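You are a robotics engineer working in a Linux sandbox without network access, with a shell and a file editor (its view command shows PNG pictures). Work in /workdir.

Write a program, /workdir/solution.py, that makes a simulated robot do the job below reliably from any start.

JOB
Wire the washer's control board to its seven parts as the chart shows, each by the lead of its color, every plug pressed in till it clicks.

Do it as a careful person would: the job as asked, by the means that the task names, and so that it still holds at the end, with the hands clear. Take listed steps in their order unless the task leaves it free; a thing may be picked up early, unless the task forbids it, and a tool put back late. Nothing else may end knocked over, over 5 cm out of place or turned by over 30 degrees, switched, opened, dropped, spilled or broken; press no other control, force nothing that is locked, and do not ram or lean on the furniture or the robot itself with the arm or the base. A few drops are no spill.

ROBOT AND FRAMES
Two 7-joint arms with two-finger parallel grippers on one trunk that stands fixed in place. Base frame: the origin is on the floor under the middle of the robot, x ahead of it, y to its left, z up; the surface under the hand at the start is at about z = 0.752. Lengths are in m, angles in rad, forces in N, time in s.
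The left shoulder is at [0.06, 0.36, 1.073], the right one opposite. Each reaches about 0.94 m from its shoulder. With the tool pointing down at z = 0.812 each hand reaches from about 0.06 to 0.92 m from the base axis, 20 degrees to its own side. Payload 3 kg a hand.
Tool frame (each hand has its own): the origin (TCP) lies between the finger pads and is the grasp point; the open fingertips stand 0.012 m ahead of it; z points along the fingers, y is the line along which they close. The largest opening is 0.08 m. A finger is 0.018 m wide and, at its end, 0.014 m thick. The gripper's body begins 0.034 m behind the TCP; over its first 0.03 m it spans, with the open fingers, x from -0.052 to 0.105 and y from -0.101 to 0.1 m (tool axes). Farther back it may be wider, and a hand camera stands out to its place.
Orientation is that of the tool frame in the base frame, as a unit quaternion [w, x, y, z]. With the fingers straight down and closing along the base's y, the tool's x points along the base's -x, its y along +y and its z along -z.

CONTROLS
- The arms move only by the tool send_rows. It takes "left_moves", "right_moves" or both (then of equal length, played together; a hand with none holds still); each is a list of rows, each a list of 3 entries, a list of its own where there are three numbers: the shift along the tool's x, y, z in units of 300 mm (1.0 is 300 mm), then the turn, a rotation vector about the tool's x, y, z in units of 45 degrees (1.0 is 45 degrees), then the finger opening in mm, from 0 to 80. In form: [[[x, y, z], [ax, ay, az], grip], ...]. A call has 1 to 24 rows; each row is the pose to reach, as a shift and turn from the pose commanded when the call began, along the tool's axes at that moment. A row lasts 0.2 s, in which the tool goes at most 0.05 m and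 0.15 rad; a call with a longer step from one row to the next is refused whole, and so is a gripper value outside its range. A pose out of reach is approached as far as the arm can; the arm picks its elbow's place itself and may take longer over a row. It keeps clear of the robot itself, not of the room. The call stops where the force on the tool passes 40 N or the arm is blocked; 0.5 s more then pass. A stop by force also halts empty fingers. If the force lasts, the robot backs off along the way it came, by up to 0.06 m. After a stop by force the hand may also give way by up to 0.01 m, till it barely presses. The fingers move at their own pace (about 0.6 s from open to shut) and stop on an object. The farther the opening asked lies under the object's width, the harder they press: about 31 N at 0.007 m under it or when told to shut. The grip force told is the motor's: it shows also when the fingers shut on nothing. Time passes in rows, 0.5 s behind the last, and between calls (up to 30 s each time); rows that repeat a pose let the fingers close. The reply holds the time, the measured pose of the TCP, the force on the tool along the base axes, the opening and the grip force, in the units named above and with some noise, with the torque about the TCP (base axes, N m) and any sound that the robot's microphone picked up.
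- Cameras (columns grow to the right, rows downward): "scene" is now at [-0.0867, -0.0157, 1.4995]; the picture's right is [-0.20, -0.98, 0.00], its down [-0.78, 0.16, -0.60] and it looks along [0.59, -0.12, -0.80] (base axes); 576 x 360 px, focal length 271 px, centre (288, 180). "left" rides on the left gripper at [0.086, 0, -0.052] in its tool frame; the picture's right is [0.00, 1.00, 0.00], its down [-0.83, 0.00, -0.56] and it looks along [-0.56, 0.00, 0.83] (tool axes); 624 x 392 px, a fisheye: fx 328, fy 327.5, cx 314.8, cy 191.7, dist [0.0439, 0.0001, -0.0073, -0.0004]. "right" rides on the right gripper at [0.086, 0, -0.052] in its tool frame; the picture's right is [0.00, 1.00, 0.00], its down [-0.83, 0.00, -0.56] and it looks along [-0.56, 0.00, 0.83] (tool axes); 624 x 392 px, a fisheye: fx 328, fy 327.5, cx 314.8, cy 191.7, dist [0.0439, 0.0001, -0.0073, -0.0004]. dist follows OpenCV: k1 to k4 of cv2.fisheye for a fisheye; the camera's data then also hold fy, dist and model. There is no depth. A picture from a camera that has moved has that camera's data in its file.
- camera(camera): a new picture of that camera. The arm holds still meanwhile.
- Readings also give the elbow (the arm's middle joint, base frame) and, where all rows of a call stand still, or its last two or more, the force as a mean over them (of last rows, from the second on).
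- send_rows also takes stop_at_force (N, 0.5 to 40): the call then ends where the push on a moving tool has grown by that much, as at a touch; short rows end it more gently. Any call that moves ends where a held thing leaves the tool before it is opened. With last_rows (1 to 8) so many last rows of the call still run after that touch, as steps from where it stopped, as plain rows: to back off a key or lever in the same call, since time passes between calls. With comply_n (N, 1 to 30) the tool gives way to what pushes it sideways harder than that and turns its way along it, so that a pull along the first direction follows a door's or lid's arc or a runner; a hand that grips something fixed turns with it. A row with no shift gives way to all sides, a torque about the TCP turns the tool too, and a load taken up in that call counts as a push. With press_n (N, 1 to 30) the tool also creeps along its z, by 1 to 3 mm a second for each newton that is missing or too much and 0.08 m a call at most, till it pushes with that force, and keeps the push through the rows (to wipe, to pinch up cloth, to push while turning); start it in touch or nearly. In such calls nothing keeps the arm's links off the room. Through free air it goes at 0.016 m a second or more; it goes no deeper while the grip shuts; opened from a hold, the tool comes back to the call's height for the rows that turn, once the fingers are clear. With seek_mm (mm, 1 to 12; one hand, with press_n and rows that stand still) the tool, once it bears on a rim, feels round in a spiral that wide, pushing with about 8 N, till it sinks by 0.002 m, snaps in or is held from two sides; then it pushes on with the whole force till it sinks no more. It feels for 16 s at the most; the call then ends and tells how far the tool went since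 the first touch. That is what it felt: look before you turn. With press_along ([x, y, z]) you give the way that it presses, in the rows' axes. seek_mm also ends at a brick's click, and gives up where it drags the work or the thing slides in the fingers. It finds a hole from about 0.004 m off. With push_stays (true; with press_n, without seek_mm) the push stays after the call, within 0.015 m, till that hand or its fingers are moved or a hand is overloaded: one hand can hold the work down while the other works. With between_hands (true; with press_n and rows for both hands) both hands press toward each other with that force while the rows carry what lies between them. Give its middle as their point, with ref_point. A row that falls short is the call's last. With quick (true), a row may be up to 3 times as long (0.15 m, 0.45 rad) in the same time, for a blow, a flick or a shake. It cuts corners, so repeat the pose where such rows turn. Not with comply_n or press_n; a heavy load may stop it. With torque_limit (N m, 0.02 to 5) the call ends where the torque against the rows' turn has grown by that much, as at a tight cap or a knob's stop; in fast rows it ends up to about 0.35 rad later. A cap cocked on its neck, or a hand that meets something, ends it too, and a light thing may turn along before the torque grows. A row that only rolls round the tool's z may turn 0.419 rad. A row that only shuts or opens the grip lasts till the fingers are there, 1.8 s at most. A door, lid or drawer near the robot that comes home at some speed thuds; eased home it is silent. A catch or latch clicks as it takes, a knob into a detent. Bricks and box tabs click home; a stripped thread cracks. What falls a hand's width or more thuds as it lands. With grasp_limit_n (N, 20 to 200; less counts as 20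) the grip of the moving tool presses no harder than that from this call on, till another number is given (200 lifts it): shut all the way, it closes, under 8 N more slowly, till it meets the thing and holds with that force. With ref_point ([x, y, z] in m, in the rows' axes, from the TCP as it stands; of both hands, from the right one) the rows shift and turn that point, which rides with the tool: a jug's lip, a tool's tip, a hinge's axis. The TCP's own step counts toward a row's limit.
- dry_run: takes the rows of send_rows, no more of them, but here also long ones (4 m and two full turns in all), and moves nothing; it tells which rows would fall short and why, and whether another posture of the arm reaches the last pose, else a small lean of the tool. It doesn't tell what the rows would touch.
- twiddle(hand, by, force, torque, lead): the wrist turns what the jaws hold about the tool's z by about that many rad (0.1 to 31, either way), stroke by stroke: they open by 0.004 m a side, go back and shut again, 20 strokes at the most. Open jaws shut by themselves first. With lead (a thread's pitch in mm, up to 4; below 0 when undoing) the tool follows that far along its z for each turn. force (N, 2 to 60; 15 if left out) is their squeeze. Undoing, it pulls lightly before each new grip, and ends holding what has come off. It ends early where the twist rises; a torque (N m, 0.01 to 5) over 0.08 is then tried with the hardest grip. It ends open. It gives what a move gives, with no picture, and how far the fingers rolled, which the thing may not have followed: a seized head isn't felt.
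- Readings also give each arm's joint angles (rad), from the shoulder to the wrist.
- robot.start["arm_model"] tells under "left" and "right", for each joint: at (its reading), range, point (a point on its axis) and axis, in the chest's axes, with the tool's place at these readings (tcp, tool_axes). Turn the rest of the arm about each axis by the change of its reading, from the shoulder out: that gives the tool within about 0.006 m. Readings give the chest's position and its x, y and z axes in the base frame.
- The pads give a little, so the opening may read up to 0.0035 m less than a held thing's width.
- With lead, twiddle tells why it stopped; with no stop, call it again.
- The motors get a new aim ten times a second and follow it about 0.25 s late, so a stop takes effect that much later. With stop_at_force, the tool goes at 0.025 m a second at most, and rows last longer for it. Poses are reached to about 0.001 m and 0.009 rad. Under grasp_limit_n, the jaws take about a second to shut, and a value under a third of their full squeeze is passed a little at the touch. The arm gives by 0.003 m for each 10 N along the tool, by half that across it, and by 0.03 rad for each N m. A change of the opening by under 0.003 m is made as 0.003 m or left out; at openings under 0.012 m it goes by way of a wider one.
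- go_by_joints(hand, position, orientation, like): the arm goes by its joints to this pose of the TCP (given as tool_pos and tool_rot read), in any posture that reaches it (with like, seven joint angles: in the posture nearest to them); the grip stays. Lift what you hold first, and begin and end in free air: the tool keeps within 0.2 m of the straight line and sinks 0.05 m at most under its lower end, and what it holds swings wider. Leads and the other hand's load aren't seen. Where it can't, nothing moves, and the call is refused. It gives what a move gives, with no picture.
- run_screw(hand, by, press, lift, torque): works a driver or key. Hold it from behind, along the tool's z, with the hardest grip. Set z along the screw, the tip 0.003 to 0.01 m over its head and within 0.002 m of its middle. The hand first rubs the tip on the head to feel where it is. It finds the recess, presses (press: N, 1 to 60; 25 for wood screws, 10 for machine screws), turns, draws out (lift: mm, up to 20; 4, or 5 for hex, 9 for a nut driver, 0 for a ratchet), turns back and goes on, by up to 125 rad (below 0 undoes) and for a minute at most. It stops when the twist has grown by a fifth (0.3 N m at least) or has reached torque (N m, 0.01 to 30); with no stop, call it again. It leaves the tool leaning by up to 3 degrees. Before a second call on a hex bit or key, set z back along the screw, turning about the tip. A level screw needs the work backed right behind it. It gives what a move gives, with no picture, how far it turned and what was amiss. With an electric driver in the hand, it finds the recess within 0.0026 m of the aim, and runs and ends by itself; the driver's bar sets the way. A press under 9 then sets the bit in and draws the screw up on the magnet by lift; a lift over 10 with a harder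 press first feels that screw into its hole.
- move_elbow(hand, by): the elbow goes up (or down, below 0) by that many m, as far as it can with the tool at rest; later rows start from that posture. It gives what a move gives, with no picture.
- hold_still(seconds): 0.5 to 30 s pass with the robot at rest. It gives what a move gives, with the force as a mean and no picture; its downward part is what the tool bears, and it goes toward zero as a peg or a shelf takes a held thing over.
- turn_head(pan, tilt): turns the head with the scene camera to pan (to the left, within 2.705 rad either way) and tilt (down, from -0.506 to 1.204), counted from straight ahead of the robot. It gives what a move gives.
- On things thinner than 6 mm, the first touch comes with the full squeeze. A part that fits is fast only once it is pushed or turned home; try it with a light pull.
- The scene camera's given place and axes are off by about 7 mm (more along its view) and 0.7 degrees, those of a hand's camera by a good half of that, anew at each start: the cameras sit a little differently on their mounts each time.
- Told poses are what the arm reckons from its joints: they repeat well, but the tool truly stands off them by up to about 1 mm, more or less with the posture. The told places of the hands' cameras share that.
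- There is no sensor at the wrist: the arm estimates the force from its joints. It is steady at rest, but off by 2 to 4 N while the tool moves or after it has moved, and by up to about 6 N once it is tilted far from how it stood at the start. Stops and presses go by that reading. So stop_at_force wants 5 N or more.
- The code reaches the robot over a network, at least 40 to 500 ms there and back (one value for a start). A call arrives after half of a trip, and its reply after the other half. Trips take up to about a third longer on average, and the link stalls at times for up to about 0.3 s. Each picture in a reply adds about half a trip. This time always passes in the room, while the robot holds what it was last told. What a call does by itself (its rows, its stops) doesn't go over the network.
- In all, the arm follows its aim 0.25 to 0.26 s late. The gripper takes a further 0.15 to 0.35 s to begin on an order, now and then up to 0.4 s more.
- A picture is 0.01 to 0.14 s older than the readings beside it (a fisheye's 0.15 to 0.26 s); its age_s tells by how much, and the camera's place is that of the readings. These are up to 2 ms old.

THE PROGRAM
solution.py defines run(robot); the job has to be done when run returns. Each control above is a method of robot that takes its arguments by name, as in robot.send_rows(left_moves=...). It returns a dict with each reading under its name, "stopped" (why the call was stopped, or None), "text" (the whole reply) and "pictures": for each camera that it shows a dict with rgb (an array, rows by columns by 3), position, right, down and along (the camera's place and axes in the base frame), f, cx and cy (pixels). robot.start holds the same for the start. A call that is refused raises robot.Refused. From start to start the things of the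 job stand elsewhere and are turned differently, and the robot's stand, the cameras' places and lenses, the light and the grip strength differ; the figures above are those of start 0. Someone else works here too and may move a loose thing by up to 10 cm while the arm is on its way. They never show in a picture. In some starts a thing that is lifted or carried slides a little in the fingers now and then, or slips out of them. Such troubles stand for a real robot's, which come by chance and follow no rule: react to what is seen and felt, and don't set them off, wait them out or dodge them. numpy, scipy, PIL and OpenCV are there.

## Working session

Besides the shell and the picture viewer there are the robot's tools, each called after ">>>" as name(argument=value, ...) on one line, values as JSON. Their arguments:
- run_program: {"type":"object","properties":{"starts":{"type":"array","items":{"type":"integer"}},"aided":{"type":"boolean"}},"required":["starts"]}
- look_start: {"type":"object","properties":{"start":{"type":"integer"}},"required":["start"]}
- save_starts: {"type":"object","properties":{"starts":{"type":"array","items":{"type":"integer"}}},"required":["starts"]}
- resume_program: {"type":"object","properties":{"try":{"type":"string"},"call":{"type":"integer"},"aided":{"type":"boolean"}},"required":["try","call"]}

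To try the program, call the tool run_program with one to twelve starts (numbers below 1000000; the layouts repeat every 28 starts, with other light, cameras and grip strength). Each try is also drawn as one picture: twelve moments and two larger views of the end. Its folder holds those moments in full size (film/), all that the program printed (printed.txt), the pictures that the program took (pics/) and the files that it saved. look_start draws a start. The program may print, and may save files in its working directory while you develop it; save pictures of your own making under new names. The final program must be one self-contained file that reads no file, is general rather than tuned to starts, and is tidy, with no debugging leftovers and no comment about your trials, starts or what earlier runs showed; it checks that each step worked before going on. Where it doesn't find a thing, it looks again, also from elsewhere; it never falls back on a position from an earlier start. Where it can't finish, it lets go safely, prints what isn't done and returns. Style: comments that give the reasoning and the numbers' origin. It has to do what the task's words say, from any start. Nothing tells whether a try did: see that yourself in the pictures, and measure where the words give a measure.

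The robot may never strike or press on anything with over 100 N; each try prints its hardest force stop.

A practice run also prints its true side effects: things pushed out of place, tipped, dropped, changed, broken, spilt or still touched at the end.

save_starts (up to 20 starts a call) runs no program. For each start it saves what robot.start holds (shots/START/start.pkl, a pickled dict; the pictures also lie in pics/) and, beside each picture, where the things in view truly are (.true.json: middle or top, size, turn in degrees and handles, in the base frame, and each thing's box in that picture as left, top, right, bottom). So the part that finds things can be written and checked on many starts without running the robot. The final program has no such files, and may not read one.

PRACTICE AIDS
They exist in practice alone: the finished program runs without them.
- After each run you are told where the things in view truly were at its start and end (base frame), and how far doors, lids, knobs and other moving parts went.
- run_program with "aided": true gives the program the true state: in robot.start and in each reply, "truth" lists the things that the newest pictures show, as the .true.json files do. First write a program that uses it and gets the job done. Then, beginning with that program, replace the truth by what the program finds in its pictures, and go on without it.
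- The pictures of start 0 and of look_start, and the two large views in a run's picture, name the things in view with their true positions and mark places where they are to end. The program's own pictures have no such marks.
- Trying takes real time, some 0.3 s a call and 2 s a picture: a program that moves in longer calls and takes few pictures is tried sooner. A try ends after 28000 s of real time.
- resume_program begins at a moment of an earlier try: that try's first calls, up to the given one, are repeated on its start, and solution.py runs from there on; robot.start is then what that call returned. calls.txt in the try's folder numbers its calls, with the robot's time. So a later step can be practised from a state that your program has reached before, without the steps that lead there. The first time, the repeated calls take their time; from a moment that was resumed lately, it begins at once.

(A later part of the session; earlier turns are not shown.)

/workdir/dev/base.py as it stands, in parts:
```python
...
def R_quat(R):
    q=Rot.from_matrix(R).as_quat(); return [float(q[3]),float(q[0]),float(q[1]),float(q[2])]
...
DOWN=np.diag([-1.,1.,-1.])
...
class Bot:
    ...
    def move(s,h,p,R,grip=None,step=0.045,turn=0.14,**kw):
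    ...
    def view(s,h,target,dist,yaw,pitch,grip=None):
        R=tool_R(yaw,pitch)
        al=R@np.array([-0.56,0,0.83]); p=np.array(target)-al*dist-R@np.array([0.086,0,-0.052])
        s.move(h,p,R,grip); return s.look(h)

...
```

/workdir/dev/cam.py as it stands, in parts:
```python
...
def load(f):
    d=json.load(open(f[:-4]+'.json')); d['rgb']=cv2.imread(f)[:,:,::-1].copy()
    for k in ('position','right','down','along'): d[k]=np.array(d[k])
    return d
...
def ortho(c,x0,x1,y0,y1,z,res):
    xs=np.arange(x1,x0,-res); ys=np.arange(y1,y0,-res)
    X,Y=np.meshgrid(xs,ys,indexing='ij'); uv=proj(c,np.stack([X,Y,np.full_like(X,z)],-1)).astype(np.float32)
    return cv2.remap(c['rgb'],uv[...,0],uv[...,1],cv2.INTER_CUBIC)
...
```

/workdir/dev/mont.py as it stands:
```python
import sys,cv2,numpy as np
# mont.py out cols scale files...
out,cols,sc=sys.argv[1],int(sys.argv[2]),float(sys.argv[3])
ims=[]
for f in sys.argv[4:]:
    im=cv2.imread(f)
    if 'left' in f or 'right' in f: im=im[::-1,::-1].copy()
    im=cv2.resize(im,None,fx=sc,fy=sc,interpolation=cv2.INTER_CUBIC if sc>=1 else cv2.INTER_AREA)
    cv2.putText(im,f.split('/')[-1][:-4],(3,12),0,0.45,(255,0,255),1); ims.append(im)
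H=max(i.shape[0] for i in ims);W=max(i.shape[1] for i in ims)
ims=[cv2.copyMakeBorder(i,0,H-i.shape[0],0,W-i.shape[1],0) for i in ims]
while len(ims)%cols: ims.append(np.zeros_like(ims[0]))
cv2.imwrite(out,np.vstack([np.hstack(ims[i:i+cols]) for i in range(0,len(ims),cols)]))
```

View /workdir/v/a.png

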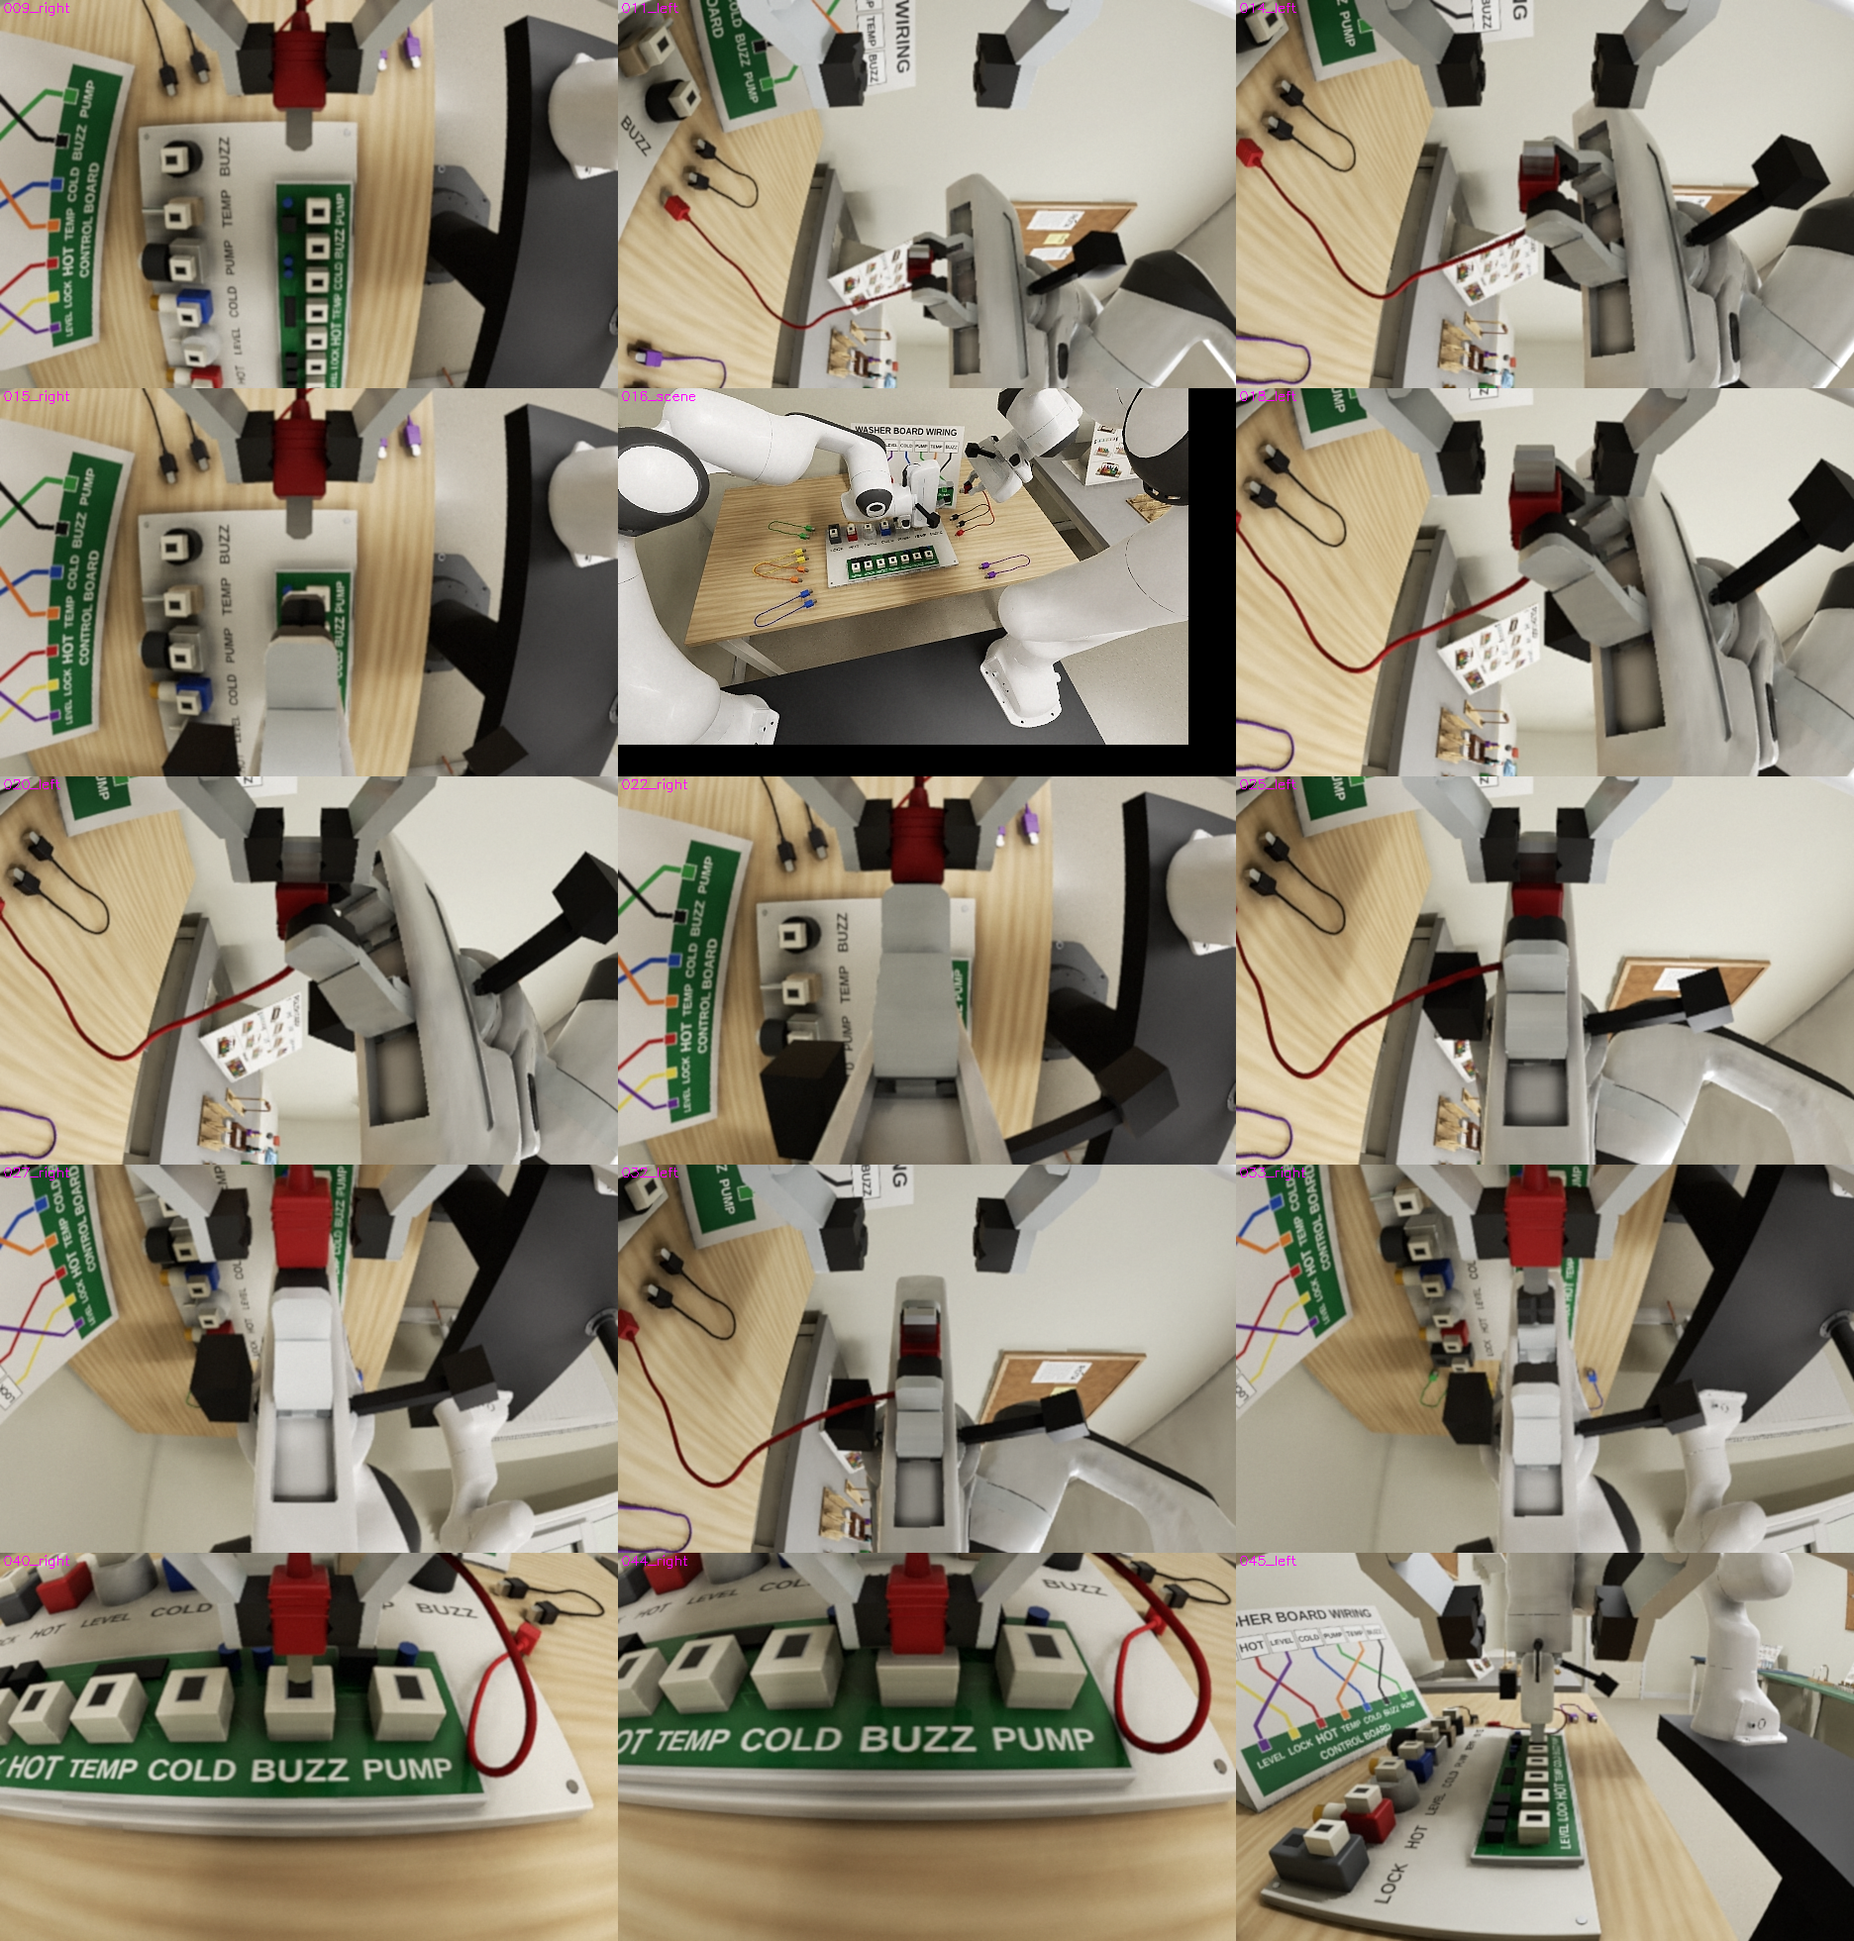

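```bash
cd /workdir
cat > dev/t4.py <<'EOF'
import sys,time; sys.path.insert(0,'dev')
from cam import *
SOCK=np.array([[0,0.042*(3-i),0.779] for i in range(7)]+[[0.155,0.062*(3-i),0.7985] for i in range(7)])
def find(c):
    res=0.002; x1,y1=1.0,0.5
    resp=[]
    for z in (0.779,0.7985):
        g=ortho(c,0.15,x1,-0.6,y1,z,res).astype(np.float32).min(2)
        g=np.log(g+20)
        hole=cv2.blur(g,(3,4)); ring=cv2.blur(g,(3,3))
        sh=lambda a,i,j: np.roll(a,(i,j),(0,1))
        side=np.minimum(np.minimum(sh(ring,0,4),sh(ring,0,-4)),np.minimum(sh(ring,5,0),sh(ring,-4,0)))
        resp.append(cv2.dilate(np.clip(side-hole,0,0.5),np.ones((3,3))))
    best=(0,)
    for a in np.radians(np.arange(-40,40.1,1)):
        s=0
        for k,(u,v,z) in enumerate(SOCK):
            dx,dy=u*np.cos(a)-v*np.sin(a),u*np.sin(a)+v*np.cos(a)
            s=s+np.roll(resp[k//7],(round(dx/res),round(dy/res)),(0,1))
        i,j=np.unravel_index(s.argmax(),s.shape)
        if s[i,j]>best[0]:
            s2=s.copy(); s2[max(i-6,0):i+6,max(j-6,0):j+6]=0
            best=(s[i,j],x1-i*res,y1-j*res,np.degrees(a),s2.max())
    return best
for i in range(28):
    t=time.time(); print(i,np.round(find(load(f'shots/{i}/pics/000_scene.png')),3),np.round(find(load(f'shots/{i}/pics/000_right.png')),3),round(time.time()-t,1))
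EOF
python3 dev/t4.py
```

```text
0 [ 7.     0.482 -0.09   0.     4.974] [ 6.     0.45  -0.094 -1.     4.519] 0.5
1 [ 6.511  0.56  -0.01   0.     4.045] [7.000e+00 5.500e-01 4.000e-03 0.000e+00 4.501e+00] 0.5
2 [ 7.     0.51  -0.038 -1.     4.754] [ 7.     0.508 -0.046  0.     4.859] 0.4
3 [ 7.     0.406 -0.044  0.     4.501] [  4.5     0.89    0.12  -40.      4.444] 0.4
4 [ 7.     0.36   0.056 -1.     4.5  ] [ 3.013  0.36  -0.012 -1.     3.   ] 0.4
5 [ 7.000e+00  4.520e-01 -6.000e-03 -1.000e+00  4.534e+00] [ 3.135  0.72  -0.114 10.     2.494] 0.4
6 [ 7.00e+00  4.40e-01 -6.00e-03  0.00e+00  4.55e+00] [6.    0.454 0.008 0.    4.078] 0.4
7 [7.    0.624 0.012 0.    4.625] [ 7.     0.604  0.008 -1.     4.749] 0.4
8 [ 7.     0.558 -0.06   0.     4.555] [ 7.     0.55  -0.05  -1.     4.515] 0.4
9 [ 7.     0.506 -0.094 -2.     5.028] [ 4.524  0.504 -0.222  1.     4.5  ] 0.4
10 [ 7.000e+00  4.240e-01  6.000e-03 -1.000e+00  4.769e+00] [  4.5     0.858   0.238 -37.      3.737] 0.3
11 [ 7.     0.552 -0.092  0.     4.735] [ 7.     0.55  -0.096 -2.     4.677] 0.4
12 [ 7.     0.564 -0.09  -1.     4.56 ] [ 7.     0.552 -0.098 -1.     4.725] 0.4
13 [ 7.     0.506 -0.098 -1.     4.985] [ 5.5    0.508 -0.102 -1.     4.5  ] 0.4
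14 [ 7.     0.4   -0.088 -1.     4.629] [  3.5     0.752   0.228 -39.      3.303] 0.4
15 [ 7.     0.554 -0.04  -1.     4.659] [ 6.     0.558 -0.048 -1.     4.5  ] 0.4
16 [ 7.     0.51  -0.1   -1.     4.607] [ 7.     0.508 -0.096 -1.     4.732] 0.4
17 [ 7.     0.47  -0.096  0.     4.709] [ 5.5    0.452 -0.096 -1.     4.5  ] 0.4
18 [ 7.     0.464 -0.098 -1.     4.674] [ 5.     0.458 -0.1   -2.     4.787] 0.4
19 [ 7.     0.494 -0.094 -1.     4.525] [ 7.     0.5   -0.096 -1.     4.502] 0.4
20 [ 7.000e+00  4.180e-01 -2.000e-03 -1.000e+00  4.553e+00] [ 4.50e+00  4.04e-01  4.00e-03 -1.00e+00  3.50e+00] 0.4
21 [ 6.679  0.524 -0.092  0.     4.28 ] [ 4.247  0.504 -0.094 -1.     3.275] 0.4
22 [ 6.796  0.594 -0.098  0.     4.482] [ 7.     0.604 -0.102 -2.     4.64 ] 0.4
23 [ 7.     0.414 -0.05   0.     5.34 ] [  3.336   0.9     0.22  -37.      2.605] 0.4
24 [ 7.     0.402 -0.144 -1.     4.543] [ 4.5    0.402 -0.152 -1.     3.5  ] 0.4
25 [ 7.     0.458  0.012 -1.     4.584] [ 7.000e+00  4.560e-01  2.000e-03 -1.000e+00  4.529e+00] 0.4
26 [6.696 0.572 0.012 0.    4.332] [ 7.000e+00  5.500e-01 -4.000e-03 -1.000e+00  4.726e+00] 0.4
27 [ 7.     0.392 -0.148  0.     4.589] [ 7.     0.396 -0.148 -1.     4.5  ] 0.4
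```

```bash
cd /workdir
cat > dev/e5.py <<'EOF'
SOCK=np.array([[0,0.042*(3-i),0.779] for i in range(7)]+[[0.155,0.062*(3-i),0.7985] for i in range(7)])
def run(robot):
    b=Bot(robot); t0=time.time(); r=np.radians
    _,x,y,a,_=find(robot.start['pictures']['scene'])
    C=np.array([x+0.06,y,0.78])
    for h,sg in (('left',1),('right',-1)):
        o='right' if h=='left' else 'left'
        b.move(o,[0.45,-sg*0.42,1.08],DOWN)
        b.view(h,C,0.36,0,r(-20))
        b.view(h,C,0.27,r(-50),r(-15))
        b.view(h,C,0.27,r(50),r(-15))
        b.view(h,C,0.27,sg*r(80),r(-50))
        b.view(h,C+[0.03,0,0],0.30,-sg*r(15),r(10))
        b.view(h,[x+0.30,y,0.87],0.36,-sg*r(10),r(25))
        b.view(h,[x+0.08,y+sg*0.33,0.74],0.42,0,r(-25))
        b.view(h,[x+0.08,y+sg*0.33,0.74],0.33,sg*r(90),r(-40))
        print(b.last[h+'_joint angles'])
    t=b.last['time']
    o=robot.go_by_joints(hand='right',position=[0.45,-0.42,1.08],orientation=R_quat(DOWN),like=[0,-0.4,0,2.5,0,1,0]); print(o['time']-t,o['right_joint angles'])
    print(time.time()-t0)
EOF
(cat dev/base.py dev/cam.py; sed -n '/^def find/,/return best/p' dev/t4.py; cat dev/e5.py) > solution.py
```

```text
(no output)
```

>>> run_program(starts=[4,7,10,11,14,22,23,27])

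```text
start 4: the program ran to its end; ended at 61 s after 35 calls; force stops 0; side effects: none; picture: runs/009_start4/film.png
truly, at the start (base frame, m): yellow lead middle [0.461, 0.43, 0.743]; yellow plug middle [0.442, 0.328, 0.748], turned -88.0 degrees; yellow plug middle [0.484, 0.329, 0.748], turned -86.0 degrees; red lead middle [0.39, -0.33, 0.743]; red plug middle [0.386, -0.226, 0.748], turned -101.0 degrees; red plug middle [0.427, -0.232, 0.748], turned -103.0 degrees; purple lead middle [0.309, -0.33, 0.743]; purple plug middle [0.295, -0.228, 0.748], turned -94.0 degrees; purple plug middle [0.337, -0.23, 0.748], turned -91.0 degrees; blue lead middle [0.324, 0.434, 0.744]; blue plug middle [0.265, 0.35, 0.748], turned -146.0 degrees; blue plug middle [0.303, 0.332, 0.748], turned -129.0 degrees; green lead middle [0.58, 0.415, 0.743]; green plug middle [0.532, 0.323, 0.748], turned -104.0 degrees; green plug middle [0.573, 0.311, 0.748], turned -108.0 degrees; orange lead middle [0.367, 0.438, 0.744]
truly, at the end (base frame, m): yellow lead middle [0.461, 0.43, 0.743]; yellow plug middle [0.442, 0.328, 0.748], turned -88.0 degrees; yellow plug middle [0.484, 0.329, 0.748], turned -86.0 degrees; red lead middle [0.39, -0.33, 0.743]; red plug middle [0.386, -0.226, 0.748], turned -101.0 degrees; red plug middle [0.427, -0.232, 0.748], turned -103.0 degrees; purple lead middle [0.309, -0.33, 0.743]; purple plug middle [0.295, -0.228, 0.748], turned -94.0 degrees; purple plug middle [0.337, -0.23, 0.748], turned -91.0 degrees; blue lead middle [0.324, 0.434, 0.744]; blue plug middle [0.265, 0.35, 0.748], turned -146.0 degrees; blue plug middle [0.303, 0.332, 0.748], turned -129.0 degrees; green lead middle [0.58, 0.415, 0.743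]; green plug middle [0.532, 0.323, 0.748], turned -104.0 degrees; green plug middle [0.573, 0.311, 0.748], turned -108.0 degrees; orange lead middle [0.367, 0.438, 0.744]
[-0.267, -0.129, -0.227, 2.508, 0.621, 1.203, 0.726]
[-0.075, -0.244, -0.138, 2.653, 0.768, 1.051, 0.859]
2.6999999999999957 [-0.049, -0.482, -0.098, 2.531, -0.047, 1.089, -0.112]
47.196106910705566

start 7: the program ran to its end; ended at 54 s after 35 calls; force stops 0; side effects: none; picture: runs/009_start7/film.png
truly, at the start (base frame, m): yellow lead middle [0.73, 0.367, 0.743]; yellow plug middle [0.69, 0.271, 0.748], turned -100.0 degrees; yellow plug middle [0.732, 0.263, 0.748], turned -98.0 degrees; red lead middle [0.651, -0.404, 0.743]; red plug middle [0.619, -0.305, 0.748], turned -86.0 degrees; red plug middle [0.661, -0.3, 0.748], turned -87.0 degrees; purple lead middle [0.507, -0.261, 0.743]; purple plug middle [0.489, -0.159, 0.748], turned -92.0 degrees; purple plug middle [0.531, -0.16, 0.748], turned -89.0 degrees; blue lead middle [0.549, 0.376, 0.745]; blue plug middle [0.498, 0.285, 0.748], turned -103.0 degrees; blue plug middle [0.535, 0.274, 0.748], turned -107.0 degrees; green lead middle [0.869, 0.384, 0.743]; green plug middle [0.816, 0.295, 0.748], turned -108.0 degrees; green plug middle [0.856, 0.281, 0.748], turned -112.0 degrees; orange lead middle [0.575, 0.369, 0.745]
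truly, at the end (base frame, m): yellow lead middle [0.73, 0.367, 0.743]; yellow plug middle [0.69, 0.271, 0.748], turned -100.0 degrees; yellow plug middle [0.732, 0.263, 0.748], turned -98.0 degrees; red lead middle [0.651, -0.404, 0.743]; red plug middle [0.619, -0.305, 0.748], turned -86.0 degrees; red plug middle [0.661, -0.3, 0.748], turned -87.0 degrees; purple lead middle [0.507, -0.261, 0.743]; purple plug middle [0.489, -0.159, 0.748], turned -92.0 degrees; purple plug middle [0.531, -0.16, 0.748], turned -89.0 degrees; blue lead middle [0.549, 0.376, 0.745]; blue plug middle [0.498, 0.285, 0.748], turned -103.0 degrees; blue plug middle [0.535, 0.274, 0.748], turned -107.0 degrees; green lead middle [0.869, 0.384, 0.743]; green plug middle [0.816, 0.295, 0.748], turned -108.0 degrees; green plug middle [0.856, 0.281, 0.748], turned -112.0 degrees; orange lead middle [0.575, 0.369, 0.745]
[-0.185, 0.504, -0.08, 1.66, 0.75, 1.288, 0.983]
[-0.14, 0.485, -0.087, 1.696, 0.768, 1.253, 0.998]
2.6000000000000014 [-0.072, -0.48, -0.077, 2.532, -0.037, 1.087, -0.124]
43.530526638031006

start 10: the program ran to its end; ended at 57 s after 35 calls; force stops 0; side effects: none; picture: runs/009_start10/film.png
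truly, at the start (base frame, m): yellow lead middle [0.54, 0.411, 0.743]; yellow plug middle [0.482, 0.325, 0.748], turned -112.0 degrees; yellow plug middle [0.52, 0.309, 0.748], turned -110.0 degrees; red lead middle [0.445, -0.374, 0.744]; red plug middle [0.446, -0.269, 0.748], turned 146.0 degrees; red plug middle [0.486, -0.28, 0.748], turned -145.0 degrees; purple lead middle [0.428, -0.411, 0.744]; purple plug middle [0.359, -0.332, 0.748], turned -27.0 degrees; purple plug middle [0.397, -0.313, 0.748], turned -36.0 degrees; blue lead middle [0.351, 0.321, 0.743]; blue plug middle [0.296, 0.232, 0.748], turned -113.0 degrees; blue plug middle [0.336, 0.218, 0.748], turned -106.0 degrees; green lead middle [0.656, 0.38, 0.743]; green plug middle [0.609, 0.287, 0.748], turned -104.0 degrees; green plug middle [0.65, 0.276, 0.748], turned -108.0 degrees; orange lead middle [0.392, 0.386, 0.744]
truly, at the end (base frame, m): yellow lead middle [0.54, 0.411, 0.743]; yellow plug middle [0.482, 0.325, 0.748], turned -112.0 degrees; yellow plug middle [0.52, 0.309, 0.748], turned -110.0 degrees; red lead middle [0.445, -0.374, 0.744]; red plug middle [0.446, -0.269, 0.748], turned 146.0 degrees; red plug middle [0.486, -0.28, 0.748], turned -145.0 degrees; purple lead middle [0.428, -0.411, 0.744]; purple plug middle [0.359, -0.332, 0.748], turned -27.0 degrees; purple plug middle [0.397, -0.313, 0.748], turned -36.0 degrees; blue lead middle [0.351, 0.321, 0.743]; blue plug middle [0.296, 0.232, 0.748], turned -113.0 degrees; blue plug middle [0.336, 0.218, 0.748], turned -106.0 degrees; green lead middle [0.656, 0.38, 0.743]; green plug middle [0.609, 0.287, 0.748], turned -104.0 degrees; green plug middle [0.65, 0.276, 0.748], turned -108.0 degrees; orange lead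 middle [0.392, 0.386, 0.744]
[-0.113, -0.021, -0.213, 2.395, 0.721, 1.147, 0.81]
[-0.171, -0.03, -0.129, 2.409, 0.735, 1.136, 0.826]
2.3999999999999986 [-0.059, -0.483, -0.086, 2.532, -0.042, 1.087, -0.119]
44.95610213279724

start 11: the program ran to its end; ended at 63 s after 35 calls; force stops 0; side effects: none; picture: runs/009_start11/film.png
truly, at the start (base frame, m): yellow lead middle [0.659, 0.273, 0.743]; yellow plug middle [0.652, 0.17, 0.748], turned -81.0 degrees; yellow plug middle [0.694, 0.176, 0.748], turned -79.0 degrees; red lead middle [0.687, -0.462, 0.744]; red plug middle [0.609, -0.39, 0.748], turned -115.0 degrees; red plug middle [0.646, -0.368, 0.748], turned -140.0 degrees; purple lead middle [0.467, -0.406, 0.743]; purple plug middle [0.439, -0.306, 0.748], turned -86.0 degrees; purple plug middle [0.481, -0.303, 0.748], turned -83.0 degrees; blue lead middle [0.487, 0.326, 0.743]; blue plug middle [0.48, 0.222, 0.748], turned -84.0 degrees; blue plug middle [0.522, 0.228, 0.748], turned -81.0 degrees; green lead middle [0.749, 0.272, 0.743]; green plug middle [0.728, 0.17, 0.748], turned -88.0 degrees; green plug middle [0.77, 0.17, 0.748], turned -93.0 degrees; orange lead middle [0.468, 0.194, 0.743]
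truly, at the end (base frame, m): yellow lead middle [0.659, 0.273, 0.743]; yellow plug middle [0.652, 0.17, 0.748], turned -81.0 degrees; yellow plug middle [0.694, 0.176, 0.748], turned -79.0 degrees; red lead middle [0.687, -0.462, 0.744]; red plug middle [0.609, -0.39, 0.748], turned -115.0 degrees; red plug middle [0.646, -0.368, 0.748], turned -140.0 degrees; purple lead middle [0.467, -0.406, 0.743]; purple plug middle [0.439, -0.306, 0.748], turned -86.0 degrees; purple plug middle [0.481, -0.303, 0.748], turned -83.0 degrees; blue lead middle [0.487, 0.326, 0.743]; blue plug middle [0.48, 0.222, 0.748], turned -84.0 degrees; blue plug middle [0.522, 0.228, 0.748], turned -81.0 degrees; green lead middle [0.749, 0.272, 0.743]; green plug middle [0.728, 0.17, 0.748], turned -88.0 degrees; green plug middle [0.77, 0.17, 0.748], turned -93.0 degrees; orange lead middle [0.468, 0.194, 0.743]
[0.042, 0.258, -0.131, 2.044, 0.84, 1.096, 0.99]
[-0.229, 0.389, -0.201, 1.831, 0.717, 1.342, 0.826]
3.0 [-0.068, -0.482, -0.077, 2.532, -0.042, 1.087, -0.12]
47.573270082473755

start 14: the program ran to its end; ended at 56 s after 35 calls; force stops 0; side effects: none; picture: runs/009_start14/film.png
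truly, at the start (base frame, m): yellow lead middle [0.531, 0.287, 0.743]; yellow plug middle [0.498, 0.193, 0.748], turned -107.0 degrees; yellow plug middle [0.538, 0.181, 0.748], turned -157.0 degrees; red lead middle [0.452, -0.521, 0.746]; red plug middle [0.406, -0.427, 0.748], turned -81.0 degrees; red plug middle [0.474, -0.414, 0.748], turned -88.0 degrees; purple lead middle [0.399, -0.508, 0.743]; purple plug middle [0.345, -0.419, 0.748], turned -68.0 degrees; purple plug middle [0.385, -0.405, 0.748], turned -19.0 degrees; blue lead middle [0.31, 0.303, 0.743]; blue plug middle [0.304, 0.2, 0.748], turned -84.0 degrees; blue plug middle [0.346, 0.206, 0.748], turned -81.0 degrees; green lead middle [0.615, 0.325, 0.743]; green plug middle [0.557, 0.239, 0.748], turned -68.0 degrees; green plug middle [0.595, 0.223, 0.748], turned -116.0 degrees; orange lead middle [0.409, 0.267, 0.743]
truly, at the end (base frame, m): yellow lead middle [0.531, 0.287, 0.743]; yellow plug middle [0.498, 0.193, 0.748], turned -107.0 degrees; yellow plug middle [0.538, 0.181, 0.748], turned -157.0 degrees; red lead middle [0.452, -0.521, 0.746]; red plug middle [0.406, -0.427, 0.748], turned -81.0 degrees; red plug middle [0.474, -0.414, 0.748], turned -88.0 degrees; purple lead middle [0.399, -0.508, 0.743]; purple plug middle [0.345, -0.419, 0.748], turned -68.0 degrees; purple plug middle [0.385, -0.405, 0.748], turned -19.0 degrees; blue lead middle [0.31, 0.303, 0.743]; blue plug middle [0.304, 0.2, 0.748], turned -84.0 degrees; blue plug middle [0.346, 0.206, 0.748], turned -81.0 degrees; green lead middle [0.615, 0.325, 0.743]; green plug middle [0.557, 0.239, 0.748], turned -68.0 degrees; green plug middle [0.595, 0.223, 0.748], turned -116.0 degrees; orange lead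 middle [0.409, 0.267, 0.743]
[0.093, -0.154, -0.204, 2.562, 0.819, 0.998, 0.913]
[-0.346, 0.014, -0.175, 2.34, 0.63, 1.25, 0.709]
2.299999999999997 [-0.058, -0.478, -0.087, 2.529, -0.049, 1.091, -0.113]
46.01788306236267

start 22: the program crashed; ended at 0 s after 1 calls; force stops 0; side effects: none; picture: runs/009_start22/film.png
truly, at the start (base frame, m): yellow lead middle [0.722, 0.302, 0.743]; yellow plug middle [0.683, 0.206, 0.748], turned -100.0 degrees; yellow plug middle [0.725, 0.199, 0.748], turned -98.0 degrees; red lead middle [0.625, -0.491, 0.743]; red plug middle [0.622, -0.387, 0.748], turned -103.0 degrees; red plug middle [0.664, -0.395, 0.748], turned -104.0 degrees; purple lead middle [0.556, -0.515, 0.743]; purple plug middle [0.542, -0.412, 0.748], turned -94.0 degrees; purple plug middle [0.584, -0.414, 0.748], turned -91.0 degrees; blue lead middle [0.512, 0.309, 0.743]; blue plug middle [0.489, 0.208, 0.748], turned -94.0 degrees; blue plug middle [0.531, 0.207, 0.748], turned -90.0 degrees; green lead middle [0.884, 0.261, 0.743]; green plug middle [0.853, 0.162, 0.748], turned -95.0 degrees; green plug middle [0.894, 0.158, 0.748], turned -99.0 degrees; orange lead middle [0.6, 0.299, 0.743]
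truly, at the end (base frame, m): yellow lead middle [0.722, 0.302, 0.743]; yellow plug middle [0.683, 0.206, 0.748], turned -100.0 degrees; yellow plug middle [0.725, 0.199, 0.748], turned -98.0 degrees; red lead middle [0.625, -0.491, 0.743]; red plug middle [0.622, -0.387, 0.748], turned -103.0 degrees; red plug middle [0.664, -0.395, 0.748], turned -104.0 degrees; purple lead middle [0.556, -0.515, 0.743]; purple plug middle [0.542, -0.412, 0.748], turned -94.0 degrees; purple plug middle [0.584, -0.414, 0.748], turned -91.0 degrees; blue lead middle [0.512, 0.309, 0.743]; blue plug middle [0.489, 0.208, 0.748], turned -94.0 degrees; blue plug middle [0.531, 0.207, 0.748], turned -90.0 degrees; green lead middle [0.884, 0.261, 0.743]; green plug middle [0.853, 0.162, 0.748], turned -95.0 degrees; green plug middle [0.894, 0.158, 0.748], turned -99.0 degrees; orange lead middle [0.6, 0.299, 0.743]
Traceback (most recent call last):
  File "solution.py", line 121, in run
    b.move(o,[0.45,-sg*0.42,1.08],DOWN)
    ~~~~~~^^^^^^^^^^^^^^^^^^^^^^^^^^^^^
  File "solution.py", line 27, in move
    s.last=s.r.send_rows(**{h+'_moves':rows},**kw)
           ~~~~~~~~~~~~~^^^^^^^^^^^^^^^^^^^^^^^^^^
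Refused: 80.19999999999999 is not a number from 0 to 80

start 23: the program ran to its end; ended at 63 s after 35 calls; force stops 0; side effects: none; picture: runs/009_start23/film.png
truly, at the start (base frame, m): yellow lead middle [0.488, 0.339, 0.745]; yellow plug middle [0.495, 0.24, 0.748], turned -92.0 degrees; yellow plug middle [0.535, 0.243, 0.748], turned 92.0 degrees; red lead middle [0.441, -0.447, 0.743]; red plug middle [0.423, -0.345, 0.748], turned -94.0 degrees; red plug middle [0.465, -0.346, 0.748], turned -95.0 degrees; purple lead middle [0.304, -0.419, 0.743]; purple plug middle [0.306, -0.316, 0.748], turned -103.0 degrees; purple plug middle [0.347, -0.325, 0.748], turned -99.0 degrees; blue lead middle [0.326, 0.231, 0.743]; blue plug middle [0.289, 0.134, 0.748], turned -102.0 degrees; blue plug middle [0.33, 0.127, 0.748], turned -99.0 degrees; green lead middle [0.656, 0.319, 0.743]; green plug middle [0.629, 0.219, 0.748], turned -92.0 degrees; green plug middle [0.67, 0.216, 0.748], turned -96.0 degrees; orange lead middle [0.432, 0.342, 0.744]
truly, at the end (base frame, m): yellow lead middle [0.488, 0.339, 0.745]; yellow plug middle [0.495, 0.24, 0.748], turned -92.0 degrees; yellow plug middle [0.535, 0.243, 0.748], turned 92.0 degrees; red lead middle [0.441, -0.447, 0.743]; red plug middle [0.423, -0.345, 0.748], turned -94.0 degrees; red plug middle [0.465, -0.346, 0.748], turned -95.0 degrees; purple lead middle [0.304, -0.419, 0.743]; purple plug middle [0.306, -0.316, 0.748], turned -103.0 degrees; purple plug middle [0.347, -0.325, 0.748], turned -99.0 degrees; blue lead middle [0.326, 0.231, 0.743]; blue plug middle [0.289, 0.134, 0.748], turned -102.0 degrees; blue plug middle [0.33, 0.127, 0.748], turned -99.0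 degrees; green lead middle [0.656, 0.319, 0.743]; green plug middle [0.629, 0.219, 0.748], turned -92.0 degrees; green plug middle [0.67, 0.216, 0.748], turned -96.0 degrees; orange lead middle [0.432, 0.342, 0.744]
[-0.028, -0.091, -0.175, 2.485, 0.777, 1.061, 0.867]
[-0.286, -0.002, -0.141, 2.363, 0.67, 1.203, 0.761]
2.6000000000000014 [-0.061, -0.482, -0.086, 2.532, -0.045, 1.089, -0.117]
48.40037178993225

start 27: the program ran to its end; ended at 62 s after 35 calls; force stops 0; side effects: none; picture: runs/009_start27/film.png
truly, at the start (base frame, m): yellow lead middle [0.499, 0.233, 0.743]; yellow plug middle [0.496, 0.129, 0.748], turned -80.0 degrees; yellow plug middle [0.537, 0.137, 0.748], turned -78.0 degrees; red lead middle [0.465, -0.538, 0.743]; red plug middle [0.46, -0.434, 0.748], turned -102.0 degrees; red plug middle [0.501, -0.441, 0.748], turned -103.0 degrees; purple lead middle [0.328, -0.514, 0.743]; purple plug middle [0.318, -0.41, 0.748], turned -97.0 degrees; purple plug middle [0.36, -0.415, 0.748], turned -93.0 degrees; blue lead middle [0.372, 0.242, 0.744]; blue plug middle [0.322, 0.15, 0.748], turned -179.0 degrees; blue plug middle [0.362, 0.14, 0.748], turned -153.0 degrees; green lead middle [0.682, 0.21, 0.743]; green plug middle [0.616, 0.13, 0.748], turned -117.0 degrees; green plug middle [0.653, 0.11, 0.748], turned -121.0 degrees; orange lead middle [0.423, 0.221, 0.744]
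truly, at the end (base frame, m): yellow lead middle [0.499, 0.233, 0.743]; yellow plug middle [0.496, 0.129, 0.748], turned -80.0 degrees; yellow plug middle [0.537, 0.137, 0.748], turned -78.0 degrees; red lead middle [0.465, -0.538, 0.743]; red plug middle [0.46, -0.434, 0.748], turned -102.0 degrees; red plug middle [0.501, -0.441, 0.748], turned -103.0 degrees; purple lead middle [0.328, -0.514, 0.743]; purple plug middle [0.318, -0.41, 0.748], turned -97.0 degrees; purple plug middle [0.36, -0.415, 0.748], turned -93.0 degrees; blue lead middle [0.372, 0.242, 0.744]; blue plug middle [0.322, 0.15, 0.748], turned -179.0 degrees; blue plug middle [0.362, 0.14, 0.748], turned -153.0 degrees; green lead middle [0.682, 0.21, 0.743]; green plug middle [0.616, 0.13, 0.748], turned -117.0 degrees; green plug middle [0.653, 0.11, 0.748], turned -121.0 degrees; orange lead middle [0.423, 0.221, 0.744]
[0.197, -0.185, -0.148, 2.606, 0.906, 0.911, 0.981]
[-0.539, 0.087, -0.096, 2.236, 0.565, 1.325, 0.653]
2.700000000000003 [-0.065, -0.482, -0.08, 2.532, -0.047, 1.086, -0.117]
47.567322731018066
```

```bash
cd /workdir; ls runs; ls runs/*start4/pics
```

```text
003_start11
004_start0
005_start0
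006_start0
007_start0
008_start0
009_start10
009_start11
009_start14
009_start22
009_start23
009_start27
009_start4
009_start7
000_left.json
000_left.png
000_right.json
000_right.png
000_scene.json
000_scene.png
004_left.json
004_left.png
006_left.json
006_left.png
009_left.json
009_left.png
011_left.json
011_left.png
014_left.json
014_left.png
016_left.json
016_left.png
018_left.json
018_left.png
021_left.json
021_left.png
025_right.json
025_right.png
028_right.json
028_right.png
030_right.json
030_right.png
033_right.json
033_right.png
035_right.json
035_right.png
038_right.json
038_right.png
040_right.json
040_right.png
043_right.json
043_right.png
```

```bash
cd /workdir
f() { ls runs/009_start$1/pics/*_$2.png | sed -n "$3p"; }
python3 dev/mont.py v/a.png 3 1 $(for s in 4 7 11 14 23; do f $s left 7; f $s left 8; f $s right 8; done)
```

```text
(no output)
```

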